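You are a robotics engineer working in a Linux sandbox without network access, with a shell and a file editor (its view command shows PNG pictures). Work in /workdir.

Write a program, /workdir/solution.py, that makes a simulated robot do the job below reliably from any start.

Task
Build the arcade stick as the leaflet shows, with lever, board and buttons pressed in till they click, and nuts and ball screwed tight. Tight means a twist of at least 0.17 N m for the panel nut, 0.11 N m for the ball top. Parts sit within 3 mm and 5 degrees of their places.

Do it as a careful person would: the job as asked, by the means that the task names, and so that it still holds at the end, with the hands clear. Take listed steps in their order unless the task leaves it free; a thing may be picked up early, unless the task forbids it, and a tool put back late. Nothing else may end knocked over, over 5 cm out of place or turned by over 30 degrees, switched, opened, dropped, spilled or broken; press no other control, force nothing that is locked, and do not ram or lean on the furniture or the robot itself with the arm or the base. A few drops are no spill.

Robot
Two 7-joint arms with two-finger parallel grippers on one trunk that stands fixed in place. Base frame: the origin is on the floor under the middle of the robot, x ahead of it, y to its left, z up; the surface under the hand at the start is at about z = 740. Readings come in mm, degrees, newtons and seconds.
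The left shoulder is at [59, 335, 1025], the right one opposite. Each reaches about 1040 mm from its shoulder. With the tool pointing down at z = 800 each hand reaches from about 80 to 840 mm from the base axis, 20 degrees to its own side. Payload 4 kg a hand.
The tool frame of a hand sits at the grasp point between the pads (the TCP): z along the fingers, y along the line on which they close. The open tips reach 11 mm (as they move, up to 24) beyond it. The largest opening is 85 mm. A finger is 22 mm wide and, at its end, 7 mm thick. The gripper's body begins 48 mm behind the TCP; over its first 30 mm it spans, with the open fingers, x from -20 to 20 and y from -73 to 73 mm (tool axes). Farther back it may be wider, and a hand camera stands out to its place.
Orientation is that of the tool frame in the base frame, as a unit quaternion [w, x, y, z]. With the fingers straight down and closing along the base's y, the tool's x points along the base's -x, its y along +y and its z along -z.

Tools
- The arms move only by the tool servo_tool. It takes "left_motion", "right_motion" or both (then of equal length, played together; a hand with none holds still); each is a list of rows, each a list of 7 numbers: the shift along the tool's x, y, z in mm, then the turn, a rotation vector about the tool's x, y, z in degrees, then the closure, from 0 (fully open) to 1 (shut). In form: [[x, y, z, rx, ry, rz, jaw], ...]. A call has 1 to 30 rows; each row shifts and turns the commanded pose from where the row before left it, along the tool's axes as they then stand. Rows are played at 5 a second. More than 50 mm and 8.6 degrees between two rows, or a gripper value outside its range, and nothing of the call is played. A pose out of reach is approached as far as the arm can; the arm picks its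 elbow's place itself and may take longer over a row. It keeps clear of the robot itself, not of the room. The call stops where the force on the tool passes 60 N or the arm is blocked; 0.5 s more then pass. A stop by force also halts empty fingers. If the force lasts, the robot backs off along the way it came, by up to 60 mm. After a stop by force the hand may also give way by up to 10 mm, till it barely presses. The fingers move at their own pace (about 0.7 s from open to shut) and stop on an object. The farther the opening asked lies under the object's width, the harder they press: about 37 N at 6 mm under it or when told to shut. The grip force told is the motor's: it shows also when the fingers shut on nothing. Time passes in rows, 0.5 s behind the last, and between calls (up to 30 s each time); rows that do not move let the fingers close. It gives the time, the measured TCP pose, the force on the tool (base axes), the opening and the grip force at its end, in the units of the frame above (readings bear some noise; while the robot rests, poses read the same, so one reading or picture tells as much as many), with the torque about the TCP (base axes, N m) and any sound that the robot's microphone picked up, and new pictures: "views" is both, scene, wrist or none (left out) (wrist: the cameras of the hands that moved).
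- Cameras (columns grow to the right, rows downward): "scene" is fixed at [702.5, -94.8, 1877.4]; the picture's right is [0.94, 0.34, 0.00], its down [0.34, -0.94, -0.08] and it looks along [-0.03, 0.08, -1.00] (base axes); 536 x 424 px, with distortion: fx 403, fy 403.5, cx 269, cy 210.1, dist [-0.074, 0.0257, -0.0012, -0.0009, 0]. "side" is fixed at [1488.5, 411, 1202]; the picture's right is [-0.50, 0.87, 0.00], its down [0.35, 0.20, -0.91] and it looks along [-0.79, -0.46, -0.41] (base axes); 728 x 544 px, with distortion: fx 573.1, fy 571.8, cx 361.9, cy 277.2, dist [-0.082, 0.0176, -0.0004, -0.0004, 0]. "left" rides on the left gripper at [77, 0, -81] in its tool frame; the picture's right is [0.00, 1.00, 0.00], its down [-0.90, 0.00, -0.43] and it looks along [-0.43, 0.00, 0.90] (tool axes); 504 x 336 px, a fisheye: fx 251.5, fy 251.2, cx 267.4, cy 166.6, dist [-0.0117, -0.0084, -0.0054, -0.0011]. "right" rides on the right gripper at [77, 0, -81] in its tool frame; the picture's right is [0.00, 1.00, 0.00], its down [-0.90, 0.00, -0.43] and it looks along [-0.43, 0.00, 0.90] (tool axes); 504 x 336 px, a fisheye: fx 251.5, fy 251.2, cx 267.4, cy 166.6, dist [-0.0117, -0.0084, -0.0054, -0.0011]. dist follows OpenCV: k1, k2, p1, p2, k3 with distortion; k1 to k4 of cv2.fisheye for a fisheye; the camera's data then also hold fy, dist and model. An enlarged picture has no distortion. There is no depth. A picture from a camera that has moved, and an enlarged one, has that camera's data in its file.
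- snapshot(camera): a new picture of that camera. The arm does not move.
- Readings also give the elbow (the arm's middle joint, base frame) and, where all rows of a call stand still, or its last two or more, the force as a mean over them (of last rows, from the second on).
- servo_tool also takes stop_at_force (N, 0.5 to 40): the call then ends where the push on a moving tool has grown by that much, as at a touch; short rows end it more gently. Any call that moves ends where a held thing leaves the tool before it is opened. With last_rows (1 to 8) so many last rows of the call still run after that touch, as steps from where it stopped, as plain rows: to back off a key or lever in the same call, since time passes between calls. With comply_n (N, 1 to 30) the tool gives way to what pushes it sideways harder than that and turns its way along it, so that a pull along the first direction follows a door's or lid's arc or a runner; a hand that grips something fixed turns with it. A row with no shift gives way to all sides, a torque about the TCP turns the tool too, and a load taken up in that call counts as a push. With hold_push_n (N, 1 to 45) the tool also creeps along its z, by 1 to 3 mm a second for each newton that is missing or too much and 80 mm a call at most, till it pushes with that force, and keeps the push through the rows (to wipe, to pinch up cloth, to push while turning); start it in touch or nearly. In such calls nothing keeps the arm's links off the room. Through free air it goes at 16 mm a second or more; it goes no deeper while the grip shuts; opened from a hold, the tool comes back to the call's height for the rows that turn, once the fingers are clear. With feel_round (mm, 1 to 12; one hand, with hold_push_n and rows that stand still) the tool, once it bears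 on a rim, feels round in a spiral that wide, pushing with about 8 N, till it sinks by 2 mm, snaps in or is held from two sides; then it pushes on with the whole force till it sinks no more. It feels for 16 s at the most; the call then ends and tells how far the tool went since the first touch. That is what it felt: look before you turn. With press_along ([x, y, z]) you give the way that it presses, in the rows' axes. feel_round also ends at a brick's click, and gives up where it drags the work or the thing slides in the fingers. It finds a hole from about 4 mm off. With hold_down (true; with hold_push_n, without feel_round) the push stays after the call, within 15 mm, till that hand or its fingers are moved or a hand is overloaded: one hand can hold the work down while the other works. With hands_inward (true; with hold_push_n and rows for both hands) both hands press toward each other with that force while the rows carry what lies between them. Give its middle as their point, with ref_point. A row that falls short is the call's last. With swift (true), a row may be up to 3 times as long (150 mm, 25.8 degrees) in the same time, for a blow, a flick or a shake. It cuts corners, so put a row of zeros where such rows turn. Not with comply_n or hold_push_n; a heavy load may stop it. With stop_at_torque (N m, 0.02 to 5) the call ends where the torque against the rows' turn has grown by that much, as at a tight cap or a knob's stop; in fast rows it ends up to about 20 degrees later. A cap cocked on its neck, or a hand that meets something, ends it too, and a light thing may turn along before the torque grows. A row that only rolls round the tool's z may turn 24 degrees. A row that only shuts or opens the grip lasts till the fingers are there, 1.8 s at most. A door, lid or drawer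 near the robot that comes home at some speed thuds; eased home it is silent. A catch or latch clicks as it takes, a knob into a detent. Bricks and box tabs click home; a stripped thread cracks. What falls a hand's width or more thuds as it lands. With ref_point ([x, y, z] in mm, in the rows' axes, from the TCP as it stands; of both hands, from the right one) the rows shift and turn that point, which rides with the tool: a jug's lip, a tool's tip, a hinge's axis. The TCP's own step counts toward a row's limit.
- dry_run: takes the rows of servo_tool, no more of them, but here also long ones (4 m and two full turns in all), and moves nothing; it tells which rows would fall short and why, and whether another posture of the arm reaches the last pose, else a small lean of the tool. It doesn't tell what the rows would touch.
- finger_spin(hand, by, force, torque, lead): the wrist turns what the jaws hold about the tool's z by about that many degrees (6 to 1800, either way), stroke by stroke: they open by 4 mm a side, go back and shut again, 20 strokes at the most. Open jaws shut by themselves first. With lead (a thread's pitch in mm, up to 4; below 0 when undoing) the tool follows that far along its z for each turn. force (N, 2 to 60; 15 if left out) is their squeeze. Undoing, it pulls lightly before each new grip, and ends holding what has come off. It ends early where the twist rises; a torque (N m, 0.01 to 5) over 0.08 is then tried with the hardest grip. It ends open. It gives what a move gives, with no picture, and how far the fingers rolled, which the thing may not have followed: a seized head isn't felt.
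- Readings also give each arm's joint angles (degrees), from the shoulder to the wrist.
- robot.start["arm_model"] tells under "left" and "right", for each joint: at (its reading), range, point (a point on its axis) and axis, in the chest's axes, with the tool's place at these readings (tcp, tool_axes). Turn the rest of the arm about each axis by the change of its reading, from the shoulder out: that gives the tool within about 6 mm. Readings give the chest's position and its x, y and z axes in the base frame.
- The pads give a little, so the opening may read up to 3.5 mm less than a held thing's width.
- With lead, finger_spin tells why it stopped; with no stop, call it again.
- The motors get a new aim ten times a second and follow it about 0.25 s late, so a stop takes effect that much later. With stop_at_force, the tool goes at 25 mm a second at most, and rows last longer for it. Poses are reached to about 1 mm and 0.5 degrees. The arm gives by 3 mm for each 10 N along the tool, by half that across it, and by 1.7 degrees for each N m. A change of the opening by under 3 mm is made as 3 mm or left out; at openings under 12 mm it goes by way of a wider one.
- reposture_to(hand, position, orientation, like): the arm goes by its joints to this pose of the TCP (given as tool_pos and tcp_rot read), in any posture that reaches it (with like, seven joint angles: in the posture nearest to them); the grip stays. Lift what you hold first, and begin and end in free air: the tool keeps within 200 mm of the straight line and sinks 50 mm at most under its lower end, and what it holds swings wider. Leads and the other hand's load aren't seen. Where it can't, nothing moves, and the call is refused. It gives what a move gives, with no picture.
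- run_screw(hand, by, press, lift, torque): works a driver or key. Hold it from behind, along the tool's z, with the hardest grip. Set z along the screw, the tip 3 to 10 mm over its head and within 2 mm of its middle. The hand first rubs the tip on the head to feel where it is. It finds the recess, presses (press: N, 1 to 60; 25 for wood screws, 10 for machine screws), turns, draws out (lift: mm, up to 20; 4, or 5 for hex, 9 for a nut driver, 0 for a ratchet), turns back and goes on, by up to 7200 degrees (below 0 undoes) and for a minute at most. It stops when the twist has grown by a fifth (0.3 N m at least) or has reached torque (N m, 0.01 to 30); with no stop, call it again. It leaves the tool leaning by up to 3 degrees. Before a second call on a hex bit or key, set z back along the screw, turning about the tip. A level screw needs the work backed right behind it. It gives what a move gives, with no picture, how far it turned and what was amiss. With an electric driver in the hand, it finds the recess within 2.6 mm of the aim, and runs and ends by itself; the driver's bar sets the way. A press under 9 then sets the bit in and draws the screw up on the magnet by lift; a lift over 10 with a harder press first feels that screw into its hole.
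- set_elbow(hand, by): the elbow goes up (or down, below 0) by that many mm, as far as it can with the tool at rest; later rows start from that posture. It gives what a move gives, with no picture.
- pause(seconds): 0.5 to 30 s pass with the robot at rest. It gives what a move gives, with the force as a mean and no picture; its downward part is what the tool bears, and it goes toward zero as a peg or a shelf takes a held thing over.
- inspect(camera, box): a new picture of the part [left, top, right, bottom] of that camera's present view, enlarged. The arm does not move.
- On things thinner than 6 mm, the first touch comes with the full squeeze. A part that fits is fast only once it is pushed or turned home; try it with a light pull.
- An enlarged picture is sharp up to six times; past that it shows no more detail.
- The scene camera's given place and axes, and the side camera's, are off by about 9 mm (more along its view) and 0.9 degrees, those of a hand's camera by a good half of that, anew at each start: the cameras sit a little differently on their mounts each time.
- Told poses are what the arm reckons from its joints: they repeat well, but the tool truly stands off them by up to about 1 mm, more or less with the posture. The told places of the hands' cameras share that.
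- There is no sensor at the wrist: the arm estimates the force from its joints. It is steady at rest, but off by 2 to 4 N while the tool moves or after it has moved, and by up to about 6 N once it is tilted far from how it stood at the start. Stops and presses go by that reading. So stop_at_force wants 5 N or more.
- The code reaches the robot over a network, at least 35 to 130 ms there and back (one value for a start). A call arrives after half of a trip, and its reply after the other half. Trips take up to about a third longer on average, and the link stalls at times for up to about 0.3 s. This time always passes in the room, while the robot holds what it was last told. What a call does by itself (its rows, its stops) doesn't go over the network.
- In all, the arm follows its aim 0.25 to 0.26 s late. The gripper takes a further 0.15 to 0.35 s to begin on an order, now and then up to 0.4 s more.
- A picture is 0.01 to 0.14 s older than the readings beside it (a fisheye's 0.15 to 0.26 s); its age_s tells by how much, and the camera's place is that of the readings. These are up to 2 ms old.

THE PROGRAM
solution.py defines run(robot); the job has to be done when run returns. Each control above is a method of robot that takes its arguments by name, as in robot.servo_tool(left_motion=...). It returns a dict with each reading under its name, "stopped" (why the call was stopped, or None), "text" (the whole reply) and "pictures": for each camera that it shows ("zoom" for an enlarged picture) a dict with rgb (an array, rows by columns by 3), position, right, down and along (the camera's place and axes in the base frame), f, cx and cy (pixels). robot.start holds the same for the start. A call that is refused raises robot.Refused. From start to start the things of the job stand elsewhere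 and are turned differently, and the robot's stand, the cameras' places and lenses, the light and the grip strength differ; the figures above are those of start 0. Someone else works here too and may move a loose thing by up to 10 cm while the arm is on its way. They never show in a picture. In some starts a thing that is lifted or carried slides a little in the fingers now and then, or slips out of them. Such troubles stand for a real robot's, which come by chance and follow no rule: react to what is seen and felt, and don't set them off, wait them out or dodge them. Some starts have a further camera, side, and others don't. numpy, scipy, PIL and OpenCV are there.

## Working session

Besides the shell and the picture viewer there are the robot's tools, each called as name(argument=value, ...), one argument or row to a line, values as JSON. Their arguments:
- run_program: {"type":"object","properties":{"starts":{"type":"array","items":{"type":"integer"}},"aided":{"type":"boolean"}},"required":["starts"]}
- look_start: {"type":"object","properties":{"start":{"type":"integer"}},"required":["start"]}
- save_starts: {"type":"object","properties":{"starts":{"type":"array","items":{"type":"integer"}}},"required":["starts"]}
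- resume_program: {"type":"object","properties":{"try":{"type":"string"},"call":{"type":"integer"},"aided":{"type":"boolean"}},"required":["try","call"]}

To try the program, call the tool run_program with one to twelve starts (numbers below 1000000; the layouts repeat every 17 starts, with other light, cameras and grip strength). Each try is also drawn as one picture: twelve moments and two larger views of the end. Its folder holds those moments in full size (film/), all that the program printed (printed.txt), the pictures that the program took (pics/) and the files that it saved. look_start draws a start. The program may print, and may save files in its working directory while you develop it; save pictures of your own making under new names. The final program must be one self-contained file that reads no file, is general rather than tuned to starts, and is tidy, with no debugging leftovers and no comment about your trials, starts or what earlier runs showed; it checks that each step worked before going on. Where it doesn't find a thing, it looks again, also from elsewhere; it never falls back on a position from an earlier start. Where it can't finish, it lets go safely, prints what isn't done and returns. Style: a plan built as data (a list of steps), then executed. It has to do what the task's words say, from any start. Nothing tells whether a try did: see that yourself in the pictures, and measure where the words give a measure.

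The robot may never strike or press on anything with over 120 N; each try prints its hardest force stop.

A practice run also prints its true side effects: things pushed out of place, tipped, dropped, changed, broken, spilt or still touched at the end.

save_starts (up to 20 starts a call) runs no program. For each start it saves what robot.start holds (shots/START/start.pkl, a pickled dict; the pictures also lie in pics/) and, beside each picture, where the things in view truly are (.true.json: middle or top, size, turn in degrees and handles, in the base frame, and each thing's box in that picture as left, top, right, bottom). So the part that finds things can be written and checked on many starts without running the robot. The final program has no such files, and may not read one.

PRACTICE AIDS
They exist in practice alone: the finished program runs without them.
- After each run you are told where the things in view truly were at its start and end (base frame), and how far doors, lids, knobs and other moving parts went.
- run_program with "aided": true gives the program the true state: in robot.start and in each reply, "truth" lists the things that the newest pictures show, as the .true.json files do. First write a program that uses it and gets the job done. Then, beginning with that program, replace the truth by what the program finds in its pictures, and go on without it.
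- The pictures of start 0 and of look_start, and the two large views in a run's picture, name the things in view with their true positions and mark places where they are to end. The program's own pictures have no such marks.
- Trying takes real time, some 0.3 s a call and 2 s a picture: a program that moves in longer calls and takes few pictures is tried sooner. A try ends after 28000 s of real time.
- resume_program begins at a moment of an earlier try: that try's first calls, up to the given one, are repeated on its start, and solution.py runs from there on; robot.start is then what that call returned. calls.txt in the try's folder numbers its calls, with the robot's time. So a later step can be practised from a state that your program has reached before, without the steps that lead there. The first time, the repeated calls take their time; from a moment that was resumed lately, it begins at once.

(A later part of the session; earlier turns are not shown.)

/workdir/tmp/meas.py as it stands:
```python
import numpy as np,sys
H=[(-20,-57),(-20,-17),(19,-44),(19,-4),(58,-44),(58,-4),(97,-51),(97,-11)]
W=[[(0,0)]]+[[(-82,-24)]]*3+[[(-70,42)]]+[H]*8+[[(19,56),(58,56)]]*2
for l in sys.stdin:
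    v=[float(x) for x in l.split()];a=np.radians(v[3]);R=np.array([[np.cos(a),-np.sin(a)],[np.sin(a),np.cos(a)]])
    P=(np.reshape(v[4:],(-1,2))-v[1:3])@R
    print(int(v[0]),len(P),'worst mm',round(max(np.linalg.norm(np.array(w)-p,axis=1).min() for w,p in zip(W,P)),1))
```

View /workdir/runs/071_start146/film.png

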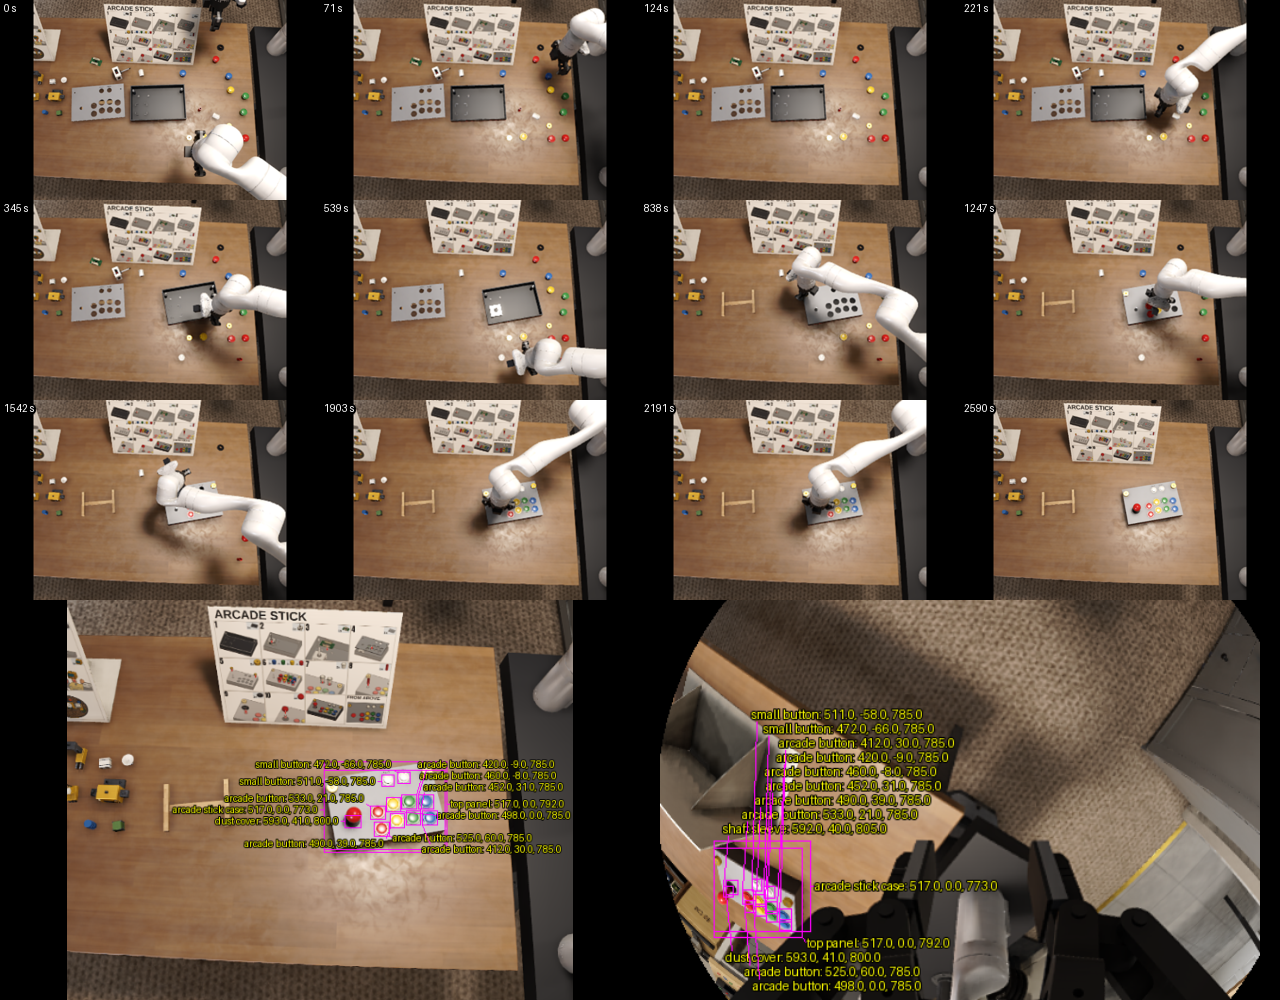

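```bash
cd /workdir && printf '146 517 0 -168 517 0 592 40 593 41 593 41 595 -27 525 60 533 21 498 0 490 39 452 31 460 -8 420 -9 412 30 472 -66 511 -58\n148 606 -166 142 607 -166 686 -197 686 -197 686 -197 636 -242 633 -165 658 -134 619 -120 594 -151 563 -127 588 -96 562 -66 537 -98 557 -199 526 -175\n' | python3 tmp/meas.py; ls runs/071_start149/pics | grep png | sed -n 40,110p | tr '\n' ' '; echo; sed -n 260,330p runs/071_start149/calls.txt | tr '\n' ';'; cat src/j_build.py
```

```text
146 15 worst mm 1.2
148 15 worst mm 1.3
151_zoom.png 162_zoom.png 179_zoom.png 190_zoom.png 201_zoom.png 212_left.png 214_zoom.png 216_zoom.png 242_zoom.png 256_scene.png 257_zoom.png 258_zoom.png 259_zoom.png 260_zoom.png 261_zoom.png 262_zoom.png 263_zoom.png 264_zoom.png 265_zoom.png 270_zoom.png 280_left.png 282_zoom.png 284_zoom.png 287_zoom.png 297_scene.png 298_zoom.png 299_zoom.png 300_zoom.png 301_zoom.png 302_zoom.png 303_zoom.png 304_zoom.png 305_zoom.png 306_zoom.png 311_zoom.png 321_left.png 323_zoom.png 325_zoom.png 353_left.png 355_zoom.png 360_scene.png 361_zoom.png 362_zoom.png 363_zoom.png 364_zoom.png 365_zoom.png 366_zoom.png 367_zoom.png 368_zoom.png 369_zoom.png 370_scene.png 371_zoom.png 372_zoom.png 373_zoom.png 374_zoom.png 375_zoom.png 376_zoom.png 377_zoom.png 378_zoom.png 379_zoom.png 383_right.png 388_right.png 405_zoom.png 409_scene.png 410_zoom.png 411_zoom.png 412_zoom.png 413_zoom.png 414_zoom.png 415_zoom.png 416_zoom.png 
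260 562.6 s reposture_to;261 565.7 s reposture_to;262 565.9 s snapshot;263 566.0 s inspect;264 566.2 s inspect;265 566.3 s inspect;266 566.5 s inspect;267 566.6 s inspect;268 566.8 s inspect;269 567.0 s inspect;270 567.2 s inspect;271 567.3 s inspect;272 581.3 s reposture_to;273 584.4 s reposture_to;274 585.9 s servo_tool;275 586.7 s servo_tool;276 586.9 s inspect;277 588.5 s servo_tool;278 589.8 s servo_tool;279 591.9 s servo_tool;280 593.8 s servo_tool;281 595.7 s servo_tool;282 602.0 s reposture_to;283 602.8 s servo_tool;284 603.7 s servo_tool;285 603.9 s snapshot;286 608.0 s servo_tool;287 608.2 s inspect;288 609.3 s servo_tool;289 609.4 s inspect;290 610.8 s servo_tool;291 612.0 s servo_tool;292 613.7 s servo_tool;293 614.6 s servo_tool;294 615.6 s servo_tool;295 616.8 s servo_tool;296 618.3 s servo_tool;297 619.6 s servo_tool;298 621.2 s servo_tool;299 623.1 s servo_tool;300 624.9 s servo_tool;301 626.7 s servo_tool;302 628.6 s servo_tool;303 630.4 s servo_tool;304 632.3 s servo_tool;305 634.4 s servo_tool;306 636.1 s servo_tool;307 637.5 s servo_tool;308 639.0 s servo_tool;309 640.4 s servo_tool;310 644.0 s servo_tool;311 646.7 s servo_tool;312 647.9 s servo_tool;313 649.7 s servo_tool;314 651.4 s servo_tool;315 652.2 s servo_tool;316 652.4 s snapshot;317 656.5 s servo_tool;318 656.6 s inspect;319 658.8 s servo_tool;320 661.4 s reposture_to;321 664.0 s reposture_to;322 664.1 s snapshot;323 664.3 s inspect;324 664.4 s inspect;325 664.6 s inspect;326 664.7 s inspect;327 664.9 s inspect;328 665.0 s inspect;329 665.2 s inspect;330 665.3 s inspect;

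# ---------------------------------------------------------------- building

# entry: the height over its seat at which a part meets its place. home: the height down to which the fingers take it.
Fit = collections.namedtuple("Fit", "part seat entry home")
TRIES = 12
SWEEP = 135


class Builder(Carrier):
    """Carries out the steps of the plan."""

    # setting the case out

    def case_places(self, fits):
        """Yields places for the case from which all fits are within reach, the best first: (pose, what is in the way)."""
        case, now = self.case, self.case.pose
        others = [t for t in self.loose() if t is not case and t.pose is not None]
        moves = np.array(list(itertools.product(range(-260, 1, 20), range(-100, 301, 20), range(-105, 106, 15))), float)
        goals = np.array([shifted(turned(now, Z * turn, now[:3, 3]), (dx, dy, 0)) for dx, dy, turn in moves])
        cost = np.hypot(*moves[:, :2].T) / 50 + np.abs(moves[:, 2]) / 15 + 4 * moves.any(1)
        shoulders = np.array([hand.arm.shoulder[:2] for hand in self.hands])[:, None]
        for fit in fits:
            far = np.linalg.norm((goals @ fit.seat)[:, :2, 3] - shoulders, axis=2)
            part = next((t for t in others if t.name == fit.part and t.kind is not PANEL), None)
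            if part:
                relay = np.linalg.norm(part.middle[:2] - shoulders, axis=2) > 700
                strain = np.maximum(far - 630, 0) / 30 + np.maximum(380 - far, 0) / 20
                cost += (np.where(far < 690, strain, np.inf) + 2 * relay).min(0)
        panel = self.panel
        takes = [way for hand in self.hands for grip in PANEL.grips for way in itertools.islice(
            hand.feasible(holds(panel, grip, [0]), self.bodies(*others), grip.opening), 2)]
        if takes:
            lifted = [flat(0, 0, RIM + 95, 0) @ inverse(panel.pose) @ way.poses[-1] for way in takes]
            spans = np.array([way.hand.arm.span(goals @ T) for way, T in zip(takes, lifted)])
            cost += np.where((spans > 330) & (spans < 700), np.maximum(spans - 640, 0) / 15, np.inf).min(0)
        corners = np.array([(x, y, 0) for x in (-130, 130) for y in (-85, 85)])
        options = []
        for i in np.argsort(cost)[:min(900, np.isfinite(cost).sum())]:
            if self.inset(apply(goals[i], corners)).min() > -10:
                path = [between(now, goals[i], s) for s in np.linspace(0, 1, 8)[1:]]
                swept = self.swept(path, others) if moves[i].any() else []
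                if all(t.solid.radius < 70 for t in swept):
                    options.append((cost[i] + sum(2 if t.rest == "lying" else 5 for t in swept), i, swept))
        for _, i, swept in sorted(options, key=lambda option: option[0]):
            yield goals[i], swept

    def swept(self, path, things):
        """The things that the case comes too near on a path."""
        backs, out = np.array([inverse(T) for T in [self.case.pose] + path]), []
        for thing in things:
            P = np.vstack([apply(T, solid.cloud[::3]) for solid, T in thing.bodies()])
            room = np.linalg.norm(np.maximum(np.abs(placed(backs, P)[..., :2]) - (130, 85), 0), axis=2).min(1)
            if room[1:].min() < min(15, room[0] - 1) or room[-1] < (35 if thing.solid.radius < 70 else 15):
                out.append(thing)
        return out

    def choose_place(self, fits):
        """The best place for the case that the arms can slide it to and work at: (way or None, what is in the way)."""
        now = self.case.pose
        for goal, swept in itertools.islice(self.case_places(fits), 60):
            stays = max(gap(goal, now)) < 1
            way = None if stays else self.plan_slide(self.case, goal, CASE_PINCHES, swept)
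            self.case.pose = goal
            workable = (stays or way) and all(self.fitters(fit, swept) for fit in fits)
            self.case.pose = now
            if workable:
                return way, swept
        raise Trouble("there is no place for the case within the arms' reach")

    def set_out(self, fits):
        """Slides the case to where the hands reach all of it from above."""
        for _ in range(3):
            way, swept = self.choose_place(fits)
            trace("case", way and (way.hand.name, way.note[:2, 3] - self.case.pose[:2, 3], gap(way.note, self.case.pose)[1]), [t.name for t in swept])
            if way is None:
                return
            path = [between(self.case.pose, way.note, s) for s in np.linspace(0, 1, 8)[1:]]
            reserved = [(Solid(boxes=[box(155, 110, 0, RIM)]), T) for T in path]
            for _ in range(3 * len(swept)):
                blocking = self.swept(path, [t for t in swept if t.pose is not None])
                if blocking:
                    self.stage(blocking[0], self.hands, reserved)
            way = self.plan_slide(self.case, way.note, CASE_PINCHES)
            if way and not self.swept(path, swept):
                self.slide(way, self.case)
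                if all(self.fitters(fit) for fit in fits):
                    return
        raise Trouble("the case is not within the arms' reach")

    # fitting a part

    def part(self, fit):
        """The loose part for a fit: the one in hand, or else the handiest."""
        things = [t for t in self.things if t.name == fit.part and t.seat is None and t.pose is not None]
        if not things:
            raise Trouble(f"the {fit.part} is nowhere to be seen")
        return min(things, key=lambda t: (t in self.loose(), t.rest != "upright", np.linalg.norm(t.middle - self.case.middle)))

    def seating(self, hand, fit, kind, grip, hold, but=()):
        """The best way for a hand to bring a part that is held so down into its place, or None."""
        seats = [(self.case.pose @ fit.seat @ flat(0, 0, fit.home, yaw), 0) for yaw in range(0, 360, kind.period or 30)]
        ways = landings(hold, seats, max(60, fit.entry + 45 - fit.home), 0)
        for way in ways if kind is not PANEL else []:
            way.poses.insert(0, way.poses[0] @ frame(p=-X * kind.solid.radius))
        return self.best_way([hand], ways, grip.opening, but, 180 * (kind in (NUT, BALL)))

    def fitters(self, fit, but=()):
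        """The hands that could fit the part."""
        thing = next(t for t in self.things if t.name == fit.part)
        if thing.kind is PANEL:
            return [way.hand for way in [self.plan_take(thing, fit, self.hands, but)] if way]
        grip = thing.kind.grips[0]
        hold = inverse(backed(tool_pose(grip.point, 0), tip(grip.width) - grip.bite))
        return [hand for hand in self.hands if self.seating(hand, fit, thing.kind, grip, hold, but)]

    def plan_take(self, thing, fit, hands, but=()):
        """The best way to take the thing so that it can be fitted straight away, or None."""
        options = []
        for hand, grip in itertools.product(hands, thing.kind.grips[:None if thing.kind is PANEL else 1]):
            ways = hand.feasible(holds(thing, grip, [0]), self.bodies(thing, *but), grip.opening)
            for way in itertools.islice(ways if thing.pose[2, 2] > 0.997 else [], 3):
                down = self.seating(hand, fit, thing.kind, grip, inverse(way.poses[-1]) @ thing.pose, [thing, *but])
                if down:
                    options.append(Way(way.poses, way.cost + down.cost + 2 * hand.parked, grip, hand, way.posture))
                    break
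        return cheapest(options)

    def fetch(self, fit):
        """Gets the part into a hand that can fit it. Gives that hand."""
        for _ in range(10):
            thing = self.part(fit)
            for hand in self.hands:
                if hand.load is thing:
                    return hand
            hands = self.fitters(fit, [thing])
            if not hands:
                raise Trouble(f"no arm reaches the place of the {fit.part}")
            way = self.plan_take(thing, fit, hands)
            if way:
                self.take(way, thing)
            else:
                self.stage(thing, hands)
        raise Trouble(f"no arm gets a good hold of the {fit.part}")

    def height(self, hand, fit):
        """How far the load is above its seat, at the fingers."""
        point = hand.grip.point
        return apply(hand.pose @ hand.hold, point)[2] - apply(self.case.pose @ fit.seat, point)[2]

    def bring_over(self, fit):
        """Fetches the part and lines it up over its place. Gives the hand and its pose with the part seated."""
        hand = self.fetch(fit)
        thing, self.last_seat = hand.load, fit.seat
        hand.sounds.clear()
        way = self.seating(hand, fit, thing.kind, hand.grip, hand.hold)
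        if not way:
            raise Trouble(f"the {fit.part} can't be fitted as it is held")
        seat = inverse(self.case.pose) @ shifted(way.note, -Z * fit.home)
        self.go(way)
        if thing.kind is not PANEL:
            self.locate_seat(hand, fit.seat[:3, 3] + Z * min(fit.entry, 10))
        taken = hand.hold
        if not self.check_load(hand) or gap(hand.hold, taken)[1] > 12:
            raise Trouble(f"the {fit.part} has shifted in the fingers")
        goal = self.case.pose @ seat @ inverse(hand.hold)
        hand.move(shifted(goal, Z * (fit.entry + 30)))
        hand.move(shifted(goal, Z * (fit.entry + 6)), 10)
        return hand, goal

    def insert(self, fit, tapping=False):
        """Fetches the part and feels it into its place, by sliding or by tapping. Gives the hand, which still holds it."""
        hand, goal = self.bring_over(fit)
        enough = fit.home + 2 if fit.home else 4.5
        for _ in range(6 if tapping else 4):
            hand.move(shifted(hand.aim, -Z * (self.height(hand, fit) - fit.home + 1)), 3, 1, stop_at_force=7)
            trace("down", self.height(hand, fit), hand.pose[:2, 3] - goal[:2, 3])
            if self.height(hand, fit) > enough:
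                if not tapping:
                    hand.play([], 10, hold_push_n=9, feel_round=4, press_along=(hand.aim[:3, :3].T @ -Z).tolist())
                elif not hand.tap_for_hole(shifted(goal, Z * (self.height(hand, fit) - 3)), 6):
                    break
                trace("felt", self.height(hand, fit), hand.pose[:2, 3] - goal[:2, 3])
            if self.height(hand, fit) <= enough:
                return hand
            goal = shifted(hand.pose, -Z * self.height(hand, fit))
        hand.move(shifted(hand.aim, Z * (fit.entry + 20)), 10)
        raise Trouble(f"the {fit.part} does not go into its place")

    def leave(self, hand, thing, fault=None):
        """Lifts the hand off a part; a fault of that part ends the work."""
        hand.move(shifted(hand.aim, Z * HOVER), 12)
        if fault:
            raise Defeat(f"the {thing.name} {fault}")

    def seen_above(self, hand, thing, fit):
        """Looks how far a small part stands above its seat; infinity where it isn't there."""
        seat = self.case.pose @ fit.seat
        shot = hand.look(apply(seat, thing.solid.middle), thing.solid.radius + 20)
        shot.blockers += self.case.bodies()
        score, T = best_fit(shot, thing.solid, [shifted(seat, Z * up) for up in np.arange(-2.5, 13, 2.5)], [1, 1, 3, 0, 0, 0])
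        trace("built", thing.name, score, T[:3, 3] - seat[:3, 3], hand.sounds, shot=shot, items=[(thing.solid, T)])
        return T[2, 3] - seat[2, 3] if score > CLEAR and np.linalg.norm((T - seat)[:2, 3]) < 4 else math.inf

    def built_in(self, thing, seat):
        """Makes the thing a part of the case at that seat; with None, a loose thing again."""
        thing.seat, thing.pose = seat, None
        self.case.solid = merged([(CASE.solid, np.eye(4))] + [(t.solid, t.seat) for t in self.things if t.seat is not None])

    def slip_on(self, fit):
        """Slips the part over the lever's shaft, and looks whether it has gone all the way down."""
        hand = self.insert(fit, tapping=True)
        thing = hand.load
        hand.release(hand.grip.opening)
        self.leave(hand, thing)
        hand.open_to(85)
        for _ in range(3):
            if self.seen_above(hand, thing, fit) < 6:
                return self.built_in(thing, fit.seat)
            hand.roll(-math.copysign(60, hand.joints[6]), self.bodies(thing))
            self.locate_seat(hand, fit.seat[:3, 3])
        raise Trouble(f"the {fit.part} does not sit in its place")

    def over_case(self):
        """Takes an empty hand to where its camera sees all of the case. Gives that hand."""
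        ways = [Way([tool_pose(self.case.middle + Z * 120 - 30 * heading(yaw), yaw)]) for yaw in range(0, 360, 30)]
        way = self.best_way([hand for hand in self.hands if not hand.parked], ways, 85) or self.best_way(self.hands, ways, 85)
        if not way:
            raise Trouble("no hand gets a view of the case")
        self.go(way)
        way.hand.open_to(85)
        return way.hand

    def close_case(self, fit):
        """Lays the panel over the shaft and the studs. Takes it off again where it then doesn't lie level."""
        panel = self.panel
        if panel.seat is None:
            self.locate(self.over_case(), self.case, 12)
            hand = self.insert(fit)
            self.panel_taken = hand, panel.pose, hand.source
            hand.release(hand.grip.opening)
            self.leave(hand, panel)
            self.built_in(panel, fit.seat)
        hand = self.over_case()
        shot, seat = hand.look(), self.case.pose @ fit.seat
        propped = [turned(seat, seat[:3, 0] * angle, apply(seat, -85 * Y)) for angle in (0, 2, 4, 6.5)]
        score, T = best_fit(shot, panel.solid, [T for _, T in search(shot, panel.solid, propped, 15)], [3, 3, 3, 2, 2, 2])
        heights = apply(T, panel.solid.cloud)[:, 2]
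        trace("laid", score, np.ptp(heights), shot=shot, items=[(panel.solid, T)])
        if score > CLEAR and np.ptp(heights) > DECK - RIM + 5:
            self.reopen_case(shifted(T, Z * (TABLE + RIM - heights.min())))
        elif self.locate(hand, self.case, 12)[0] > 0.6:
            return self.built_in(panel, fit.seat)
        raise Trouble("the panel does not lie true on the case")

    def reopen_case(self, pose):
        """Takes the panel, which lies so, with the hold that brought it; so it can go back to where it came from."""
        panel, (hand, home, source) = self.panel, self.panel_taken
        panel.pose = pose
        same = min(holds(panel, hand.grip, [0]), key=lambda way: gap(way.poses[-1] @ hand.hold, pose)[1])
        way = self.best_way([hand], [same], hand.grip.opening, [panel, self.case])
        if way and self.take(way, panel):
            self.built_in(panel, None)
            panel.pose, hand.source = home, source

    def click(self, fit, top, opening):
        """Puts the part in and presses on its top, with the fingers so far open, till it clicks."""
        hand = self.insert(fit)
        thing, above = hand.load, max(self.height(hand, fit), fit.home - 2)
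        if not hand.clicked:
            hand.move(shifted(hand.aim, Z * (above - self.height(hand, fit))), 3)
        hand.release(hand.grip.opening)
        for _ in range(3):
            if not hand.clicked:
                seated = backed(frame(hand.aim[:3, :3], apply(self.case.pose @ fit.seat, Z * top)), tip(opening))
                hand.move(shifted(seated, Z * (above + 6)), 10)
                hand.open_to(opening)
                hand.press(seated, above)
            self.leave(hand, thing)
            if hand.clicked:
                return self.built_in(thing, fit.seat)
            hand.open_to(85)
            self.locate(hand, self.case, 12)
            if self.seen_above(hand, thing, fit) == math.inf:
                raise Trouble(f"the {fit.part} has missed its place")
        raise Defeat(f"the {fit.part} does not click")

    def screw(self, fit, tight):
        """Sets the part on its thread and turns it down till it takes well over the twist that counts as tight."""
        hand = self.insert(fit)
        thing, above = hand.load, self.height(hand, fit)
        seated, turns, twist = shifted(hand.pose, -Z * above), 0.0, 0.0
        thing.pose, hand.load = hand.pose @ hand.hold, None
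        for _ in range(8):
            made, twist = hand.spin(1080, 2.5 * tight)
            turns += made
            if twist >= tight:
                break
            hand.open_to(hand.grip.opening)
            hand.move(frame(hand.aim[:3, :3], seated[:3, 3] + Z * max(0, above - turns * PITCH - 1)))
        hand.open_to(hand.grip.opening)
        self.leave(hand, thing, "does not screw tight" if twist < tight else "jams" if turns * PITCH < above - 3 else None)
        self.built_in(thing, fit.seat)

    def crown(self, fit, tight):
        """Lets the ball down onto the shaft, runs it down its thread between barely touching fingers, and tightens it.

        A firm grip on the turning ball would prise the lever out of its clips, so that is kept for the last few degrees.
        """
        hand, seated = self.bring_over(fit)
        thing, source, light, twist = hand.load, hand.load.pose, hand.grip.width - 1.1, 0.0
        if not hand.tap_for_hole(shifted(seated, Z * fit.home), fit.entry + 3 - fit.home):
            hand.move(shifted(seated, Z * (fit.entry + 30)))
            raise Trouble(f"the {fit.part} does not go onto the shaft")
        hand.release(hand.grip.opening)
        if self.seen_above(hand, thing, fit) > fit.entry:
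            raise Trouble(f"the {fit.part} has come off the shaft")
        heights = seated[2, 3] + np.maximum(4 - 0.7 * PITCH * np.arange(24), 0)
        for strokes, height in enumerate(heights):
            hand.wind_to(-SWEEP, height)
            if strokes:
                self.centre_on(hand, thing)
            hand.open_to(light)
            hand.wind_to(SWEEP, height)
            self.centre_on(hand, thing)
            if strokes >= 5 and not hand.popped:
                hand.open_to(light)
                twist = hand.spin(8 if strokes < 9 else 60, 2 * tight, force=3)[1]
                hand.open_to(hand.grip.opening)
                hand.play([], 6)
            if twist >= tight or hand.popped:
                break
        if hand.popped:
            self.uncrown(hand, thing, heights[5::-1])
            thing.pose = source
            raise Trouble("the lever has come out of its clips")
        down = self.seen_above(hand, thing, fit) < 3
        self.leave(hand, thing, "does not screw tight" if twist < tight else None if down else "jams")
        self.built_in(thing, fit.seat)

    def centre_on(self, hand, thing):
        """Opens the fingers and sets them evenly on both sides of the thing, as they stood when they carried it."""
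        hand.open_to(hand.grip.opening)
        shot = hand.look(apply(hand.pose @ hand.hold, thing.solid.middle), thing.solid.radius + 14)
        T, across = hand.pose @ hand.hold, hand.pose[:3, 1]
        seen = best_fit(shot, thing.solid, [T] + [T for _, T in search(shot, thing.solid, [T], 3)], [2, 2, 4, 0, 0, 0])[1]
        trace("centre", (seen - T)[:3, 3] @ across, (seen - T)[:3, 3], hand.sounds)
        hand.settle((hand.pose + seen - T)[:3, 3], across)

    def uncrown(self, hand, thing, heights):
        """Takes the ball off again: the lever clicks only when its own shaft is pressed."""
        for height in heights:
            hand.open_to(hand.grip.opening)
            hand.wind_to(SWEEP, height)
            hand.open_to(hand.grip.width - 5)
            hand.wind_to(-SWEEP, height)
        hand.open_to(0)
        hand.load = thing
        if hand.move(shifted(hand.aim, Z * 25), 2, 1, stop_at_force=9)["stopped"]:
            hand.release(hand.grip.opening)
            self.leave(hand, thing, "does not come off the loose lever")

    def press_home(self, thing):
        """Presses on the top of a clipped part: a button's plunger, or the end of the lever's shaft."""
        top = apply(thing.seat, Z * (thing.solid.cloud[:, 2].max() + 1 + tip(0)))
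        ways = [Way([tool_pose(apply(self.case.pose, top) + Z * up, yaw) for up in (HOVER, 0)]) for yaw in range(0, 360, 30)]
        way = self.best_way(self.hands, ways, 0)
        if not way:
            raise Trouble(f"no arm reaches the {thing.name}")
        hand = way.hand
        self.go(way)
        hand.open_to(85)
        self.locate_seat(hand, (*top[:2], DECK))
        hand.open_to(0)
        hand.sounds.clear()
        hand.press(frame(hand.aim[:3, :3], apply(self.case.pose, top)), 2)
        self.leave(hand, thing)

    def reclip(self):
        """Where a catch was heard to come loose, presses on the clipped parts, the nearest first, till it is home again."""
        clipped = [t for t in self.things if t.seat is not None and t.kind in (LEVER, BOARD, BUTTON, SMALL)]
        clipped.sort(key=lambda thing: gap(thing.seat, self.last_seat)[0])
        queue = 2 * [thing for thing in clipped if thing.kind is not BOARD]
        while sum(hand.catches for hand in self.hands) < len(clipped):
            if not queue:
                raise Defeat("a catch has come loose")
            self.press_home(queue.pop(0))

    # carrying on after trouble

    def attempt(self, step):
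        """Carries out a step; after trouble, empties the hands, looks afresh and tries again."""
        for tries in range(TRIES):
            try:
                if tries:
                    self.clear_hands()
                if tries and self.table is not None:
                    self.take_stock()
                self.reclip()
                return step.action(self, *step.arguments)
            except Defeat:
                raise
            except Exception as trouble:
                print(f"{step.what}: {trouble}")
                trace("TROUBLE", step.what, trouble, "" if isinstance(trouble, (Trouble, self.robot.Refused)) else __import__("traceback").format_exc())
        raise Defeat(f"it went wrong {TRIES} times")

    def withdraw(self):
        """Lets go of anything still held and takes the hands away from the work."""
        for action in (self.clear_hands, *[functools.partial(self.park, hand) for hand in self.hands]):
            try:
                action()
            except Exception as trouble:
                print(f"withdraw the hands: {trouble}")
```

```bash
cd /workdir && cat src/i_carry.py src/k_plan.py
```

```text
# ---------------------------------------------------------------- taking things and putting them down

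RETREAT = 35.0
LEANS = (0, 12, 24, 33, 42, 50, 57, 63, 68, -15, -28)


def hole_holds(panel, grip):
    """Ways to dip a corner of each fingertip into two holes of the panel and pinch the web between them."""
    ways, depth = [], grip.bite
    for yaw, lean in itertools.product((180, 0), (32, 37, 42, 47, 52)):
        slope = math.tan(math.radians(lean))
        ahead = min(depth / slope, 22 * math.hypot(1, slope) - depth * slope)
        corner = grip.point - heading(yaw) * (ahead - depth * slope) / 2 - depth * Z
        T = panel.pose @ tool_pose(corner, yaw, lean) @ frame(p=(11, 0, -tip(26)))
        ways.append(Way([shifted(T, Z * up) for up in (100, 25, 0)], abs(grip.point[0]) / 12 + max(0, lean - 42), grip))
    return ways


def holds(thing, grip, leans):
    """Ways to take hold of a thing, as it lies, with a grip; that is their note."""
    if thing.kind is PANEL:
        return hole_holds(thing, grip)
    if grip.closing is not None:
        across = thing.pose[:3, :3] @ grip.closing
        step = 90 if thing.kind.period == 90 and thing.rest == "upright" else 180
        yaws = bearing(across) + 90 + np.arange(0, 360, step) if abs(across[2]) < 0.2 else []
    else:
        yaws = bearing(thing.pose[:3, 2]) + np.array([0, 180]) if thing.rest == "lying" else range(0, 360, 15)
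    ways, spheres = [], hand_spheres(grip.opening)
    for yaw, lean in itertools.product(yaws, leans):
        T = backed(tool_pose(apply(thing.pose, grip.point), yaw, lean), tip(grip.width) - grip.bite)
        short = max(0, TABLE + 3.4 - apply(T, [(x, 0, tip(grip.width)) for x in (-11, 11)])[:, 2].min())
        T = shifted(T, short * (Z + 0.7 * T[:3, 2] * (1, 1, 0)))
        cost = abs(lean) / 12 + 4 * sum(max(gap(T, failed)) < 20 for failed in thing.fumbled)
        ways.append(Way([shifted(backed(T, HOVER - 20), Z * 20), backed(T, 30), T], cost, grip))
    if not ways:
        return ways
    room = clearance(thing.bodies(), placed(np.array([way.poses for way in ways]), spheres), spheres[:, 3]).min(1)
    return [way for way, free in zip(ways, room > 1) if free]


def turnovers(thing, grip, rest):
    """Ways to take the thing with a grip so that it can be set down resting so."""
    ways, rough = [], grip.point not in [g.point for g in thing.kind.grips]
    for way in holds(thing, grip, LEANS):
        after = thing.kind.rests[rest] @ inverse(thing.pose) @ way.poses[-1]
        lean = math.degrees(math.atan2(after[2, 0], -after[2, 2]))
        if abs(after[2, 1]) < 0.2 and -36 < lean < 70:
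            ways.append(Way(way.poses, way.cost + abs(lean) / 12 + 4 * rough, grip))
    return ways


def landings(hold, targets, rise=HOVER, retreat=RETREAT):
    """Ways to bring a thing that is held so down onto each (pose, cost); each note is that pose."""
    back = inverse(hold)
    return [Way([shifted(T @ back, Z * rise), backed(T @ back, retreat), shifted(T @ back, Z * rise / 3), T @ back], cost, T)
            for T, cost in targets]


class Carrier(Bench):
    """Takes things, and moves them to where they can be taken better."""

    def take(self, way, thing):
        """Looks at the thing, takes it the given way and lifts it. Doesn't where it lies other than was planned."""
        hand, grip, planned = way.hand, way.note, thing.pose
        self.go(way)
        hand.open_to(85)
        self.locate(hand, thing)
        change = thing.pose @ inverse(planned)
        hover, near, goal = [change @ T for T in way.poses]
        if gap(goal, way.poses[-1])[0] > 10 or gap(thing.pose, planned)[1] > 10:
            return False
        hand.open_to(grip.opening)
        hand.move(near)
        thing.fumbled.append(goal)
        if hand.move(goal, 5, 1, stop_at_force=12)["stopped"]:
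            hand.move(hover)
            raise Trouble(f"the fingers met something at the {thing.name}")
        hand.open_to(0)
        trace("took", thing.name, hand.width, grip.width)
        if not 0.45 * grip.width < hand.width < grip.width + 3:
            hand.open_to(grip.opening)
            hand.move(hover)
            thing.doubt()
            raise Trouble(f"the fingers missed the {thing.name}")
        hold = inverse(hand.pose) @ thing.pose
        hand.source, thing.astray = way.posture, True
        hand.load, hand.grip, hand.hold = thing, grip, shifted(hold, -Y * apply(hold, grip.point)[1])
        hand.move(shifted(hand.aim, Z * max(HOVER, hover[2, 3] - goal[2, 3])), 12)
        thing.fumbled.pop()
        return True

    def put(self, way, slack=0.0):
        """Sets the load down the given way and leaves it. Feels for the table, by the slack farther than reckoned."""
        hand, thing = way.hand, way.hand.load
        self.go(way)
        seen = not slack and self.check_load(hand)
        goal = way.note @ inverse(hand.hold)
        if seen:
            hand.move(shifted(goal, Z * 15))
        hand.move(shifted(goal, -Z * (8 + slack)), 3, 1, stop_at_force=7)
        hand.release(hand.grip.opening)
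        thing.pose, thing.measured = way.note, way.note if seen else None
        thing.astray = False
        thing.visited.append(thing.middle)
        hand.move(backed(hand.aim, RETREAT), 10)
        hand.move(shifted(hand.aim, Z * 45))

    def put_back(self, hand):
        """Sets the load down on the table, best where it was taken from. If it isn't seen well, it may hang far lower."""
        thing = hand.load
        slack = 0.0 if self.check_load(hand) or thing.kind is PANEL else 1.3 * thing.solid.radius
        hand.hold = hand.hold @ inverse(thing.pose) @ shifted(thing.pose, -Z * slack)
        places = [(thing.pose, 100 * self.on_case(thing.middle))]
        if thing.kind is not PANEL:
            places += [(T, cost + 20) for T, cost in self.targets(thing, thing.rest, [hand], ())]
        way = self.best_way([hand], landings(hand.hold, places), hand.grip.opening)
        self.put(way or Way(landings(hand.hold, places)[0].poses, 0, thing.pose, hand, hand.source), slack)

    def clear_hands(self):
        """Lifts the hands off whatever they were at, and empties them."""
        for hand in self.hands:
            if not hand.parked:
                hand.opening = hand.opening if hand.load else max(hand.opening, hand.width)
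                hand.move(shifted(hand.aim, Z * np.clip(TABLE + 190 - hand.pose[2, 3], 0, HOVER)), 10)
                if hand.load:
                    self.put_back(hand)

    def free_places(self, thing, model, hands, reserved):
        """Places with room for the thing, lying as its model does, handy for these hands: (shift and turn, cost) pairs."""
        home = [] if self.leaflet_home is None else self.leaflet.bodies(self.leaflet_home)
        bodies = [*self.bodies(thing), *home, *reserved]

        def room(P):
            return np.minimum(clearance(bodies, (P + Z * 10)[..., None, :], 45.0) + 45, self.inset(P) + 10)

        foot = cv2.convexHull(np.float32(apply(model.pose, model.solid.cloud)[:, :2]))[:, 0]
        foot = np.c_[foot, np.zeros(len(foot))]
        grid = np.array([(x, y, TABLE) for x in range(250, 800, 15) for y in range(-450, 520, 15)], float)
        spare = room(grid) - np.ptp(foot, axis=0)[:2].min() / 2
        far = {hand: np.linalg.norm((grid - hand.arm.shoulder)[:, :2], axis=1) for hand in self.hands}
        handy = np.min([np.where(np.abs(far[hand] - 500) < 200, np.abs(far[hand] - 520) / 80, np.inf) for hand in hands], 0)
        awkward = handy + np.maximum(np.maximum(*far.values()) - 650, 0) / 60
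        for spot in thing.visited:
            awkward += 6 * (np.linalg.norm((grid - spot)[:, :2], axis=1) < 50)
        cost, places = np.where(spare > 10, awkward + 120 / np.maximum(spare, 1), np.inf), []
        for _ in range(18):
            i = cost.argmin()
            if np.isfinite(cost[i]):
                turns = np.array([flat(*grid[i], yaw) for yaw in range(0, 360, 30)])
                places += [(shifted(P, -Z * TABLE), awkward[i] + 120 / free)
                           for P, free in zip(turns, room(placed(turns, foot)).min(1)) if free > 10]
                cost[np.linalg.norm(grid - grid[i], axis=1) < 50] = np.inf
        return places

    def targets(self, thing, rest, hands, reserved):
        """Where to set the thing down resting so, as (pose, cost) pairs; lying, only where it can be stood up next."""
        model = Thing(thing.name, thing.kind, pose=resting(thing.kind, rest, (0, 0, TABLE), 360)[0])
        places = self.free_places(thing, model, hands, reserved)
        if rest == "upright":
            return [(P @ model.pose, cost) for P, cost in places]
        grip, costs = thing.kind.grips[0], {}
        onward = turnovers(model, grip, "upright")
        ways = [Way([P @ T for T in way.poses], cost + way.cost, i) for i, (P, cost) in enumerate(places) for way in onward]
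        for hand in self.hands:
            for way in itertools.islice(hand.feasible(ways, self.bodies(thing), grip.opening), 150):
                costs[way.note] = min(costs.get(way.note, np.inf), way.cost + 2 * (hand not in hands))
        return [(places[i][0] @ model.pose, cost) for i, cost in costs.items()]

    def plan_move(self, thing, rest, hands, reserved, but):
        """The best pair of ways to take the thing and set it down resting so, or None."""
        pairs, targets = [], None
        for grip in thing.kind.grips + (thing.kind.pinches if rest == thing.rest else []):
            ways = turnovers(thing, grip, rest)
            for hand in self.hands:
                for way in itertools.islice(hand.feasible(ways, self.bodies(thing, *but), grip.opening), 3):
                    targets = self.targets(thing, rest, hands, reserved) if targets is None else targets
                    hold = inverse(way.poses[-1]) @ thing.pose
                    down = self.best_way([hand], landings(hold, targets), grip.opening, [thing])
                    if down:
                        pairs.append((way.cost + down.cost, way, down))
                        break
        return min(pairs, key=lambda pair: pair[0])[1:] if pairs else None

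    def plan_stage(self, thing, hands, reserved=(), but=()):
        """Ways to move the thing a step towards standing upright within easy reach of one of these hands, or None."""
        rests = ["lying"] if thing.rest == "inverted" else dict.fromkeys(["upright", thing.rest])
        return next(filter(None, (self.plan_move(thing, rest, hands, reserved, but) for rest in rests)), None)

    def stage(self, thing, hands, reserved=()):
        """Moves the thing so; where no arm gets at it, moves something out of the way instead."""
        near = [other for other in self.loose() if other is not thing and other.pose is not None
                and other.solid.radius < 70 and np.linalg.norm(other.middle - thing.middle) < 170]
        near.sort(key=lambda other: np.linalg.norm(other.middle - thing.middle))
        plan = self.plan_stage(thing, hands, reserved)
        if plan:
            return self.shift(thing, *plan)
        if self.plan_stage(thing, hands, reserved, near):
            needed = list(near)
            for other in reversed(near):
                if self.plan_stage(thing, hands, reserved, [t for t in needed if t is not other]):
                    needed.remove(other)
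            for other in needed:
                plan = self.plan_stage(other, self.hands, [*reserved, (Solid(sphere=150), frame(p=thing.middle))])
                if plan:
                    return self.shift(other, *plan)
        self.shift_easel(thing, lambda: self.plan_stage(thing, hands, reserved, near))

    def shift(self, thing, way, down):
        trace("stage", thing.name, way.hand.name, way.note[2], way.poses[-1][:3, 2], down.poses[-1][:3, 2], down.note[:3, 3])
        if self.take(way, thing):
            self.put(self.best_way([way.hand], landings(way.hand.hold, [(down.note, 0)]), way.note.opening) or down)

    # things that are slid, not lifted

    def plan_slide(self, thing, goal, pinches, but=()):
        """The best way to pinch a thing at one of these tool poses in its own frame and slide it to the goal."""
        path = [between(thing.pose, goal, s) for s in np.linspace(0, 1, 5)]
        ways = []
        for P, cost in pinches:
            held = [T @ P for T in path]
            ways.append(Way([backed(held[0], HOVER), *held, backed(held[-1], HOVER)], cost, goal))
        return self.best_way(self.hands, ways, 40, [thing, *but])

    def slide(self, way, thing):
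        hand, pinch = way.hand, inverse(thing.pose) @ way.poses[1]
        self.go(way)
        if thing is self.case:
            hand.open_to(85)
            self.locate(hand, thing)
        hand.open_to(40)
        hand.move(backed(thing.pose @ pinch, 45))
        if hand.move(thing.pose @ pinch, 5, 1, stop_at_force=10)["stopped"]:
            hand.move(backed(hand.aim, HOVER))
            raise Trouble(f"the fingers met something at the {thing.name}")
        hand.open_to(0)
        trace("pinched", thing.name, hand.width, hand.force)
        if 1 < hand.width < 7:
            shift, turn = gap(thing.pose, way.note)
            path = [between(thing.pose, way.note, s) for s in np.linspace(0, 1, 2 + int(shift / 5 + turn / 2))]
            hand.play([shifted(T @ pinch, Z) for T in path], 1, stop_at_force=30)
            T = hand.pose @ inverse(pinch)
            thing.pose = flat(*T[:2, 3], TABLE, bearing(T[:3, 0])) @ thing.kind.rests["upright"]
        hand.open_to(40)
        hand.move(backed(hand.aim, HOVER), 10)
        if gap(thing.pose, way.note)[0] > 22:
            raise Trouble(f"the {thing.name} did not slide")
        if thing is self.case:
            hand.open_to(85)
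            self.locate(hand, thing, 20, (thing.pose @ pinch)[:3, 3])

    def shift_easel(self, thing, helps):
        """Slides the leaflet's easel a little away, by as much as helps to get at the thing."""
        now = self.leaflet.pose
        home = now if self.leaflet_home is None else self.leaflet_home
        for turn in (0, -15):
            self.leaflet.pose = goal = turned(shifted(home, -Y * 50), Z * turn, home[:3, 3] - Y * 130)
            worth = (gap(goal, now)[0] > 12 or gap(goal, now)[1] > 5) and helps()
            self.leaflet.pose = now
            way = worth and self.plan_slide(self.leaflet, goal, EASEL_PINCHES)
            if way:
                self.leaflet_home = home
                return self.slide(way, self.leaflet)
        thing.doubt()
        raise Trouble(f"no arm can get at the {thing.name}")

    def restore_easel(self):
        if self.leaflet_home is not None:
            way = self.plan_slide(self.leaflet, self.leaflet_home, EASEL_PINCHES)
            if not way:
                raise Trouble("no arm gets at the leaflet")
            self.slide(way, self.leaflet)


def edge_pinch(point, across, down, lean, depth):
    """The tool pose that pinches an edge at a point, the tips depth past it, leaning in the wall's plane."""
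    R = np.column_stack([np.cross(across, down), across, down]) @ rot(Y * lean)
    return backed(frame(R, point), tip(4) - depth)


EASEL_PINCHES = [(edge_pinch((x, -1.5, 305), side * Y, -Z, lean, 24), abs(x) / 12 + abs(lean) / 20)
                 for x in (-70, -40, -10) for side in (1, -1) for lean in (-35, -18, 0, 18, 35)]
CASE_PINCHES = [(edge_pinch((x, y, RIM), side * across, -Z, lean, 21), math.hypot(x, y) / 30 + abs(lean) / 10)
                for x, y, across in [(x, y, Y) for x in (-50, 0, 50) for y in (-83.5, 83.5)] + [(-128.5, 0, X), (128.5, 0, X)]
                for side in (1, -1) for lean in (-20, 0, 20)]


# ---------------------------------------------------------------- the plan

Step = collections.namedtuple("Step", "what action arguments")
NEARLY_DOWN, OVER_NEIGHBOURS = 6, 13


def fit_at(part, place, height, entry, home):
    return Fit(part, flat(*place, height, 0), entry, home)


# The leaflet's steps: how, which part goes where in the case, and the figures that the action needs.
FITTINGS = [
    (Builder.click, fit_at("lever", LEVER_AT, FLOOR, 8, 3.5), 32.5, 30),
    (Builder.click, fit_at("board", BOARD_AT, 13.5, 6, 2), 13, 18),
    (Builder.close_case, fit_at("panel", (0, 0), RIM, 46, 0)),
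    *[(Builder.screw, fit_at("nut", stud, DECK, 12, 6), 0.17) for stud in STUDS],
    *[(Builder.click, fit_at(colour + " button", hole, DECK - SHANK, 26, home), 34, 0)
      for colour, holes in BUTTON_HOLES.items() for hole, home in zip(holes, (NEARLY_DOWN, OVER_NEIGHBOURS))],
    *[(Builder.click, fit_at("small button", hole, DECK - SHANK, 26, NEARLY_DOWN), 34, 0) for hole in SMALL_HOLES],
    (Builder.slip_on, fit_at("sleeve", LEVER_AT, 43.5, 53, 0)),
    (Builder.slip_on, fit_at("dust cover", LEVER_AT, DECK, 42, 0)),
    (Builder.crown, fit_at("ball", LEVER_AT, 100.9, 10.5, 6.6), 0.11),
]
PLAN = [
    Step("find the parts", Builder.get_bearings, []),
    Step("set the case out", Builder.set_out, [[fit for _, fit, *_ in FITTINGS]]),
    *[Step(f"fit the {fit.part}", action, [fit, *figures]) for action, fit, *figures in FITTINGS],
    Step("put the leaflet back", Builder.restore_easel, []),
]


def run(robot):
    builder, left = Builder(robot), list(PLAN)
    try:
        while left:
            builder.attempt(left[0])
            left.pop(0)
            check(builder, f"s{len(PLAN) - len(left)}")
    except Defeat as defeat:
        undone = collections.Counter(step.what for step in left)
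        print(f"Stopped at '{left[0].what}': {defeat}.")
        print("Not done:", ", ".join(what + f" ({count} of them)" * (count > 1) for what, count in undone.items()))
    else:
        print("All steps are done.")
    builder.withdraw()
```

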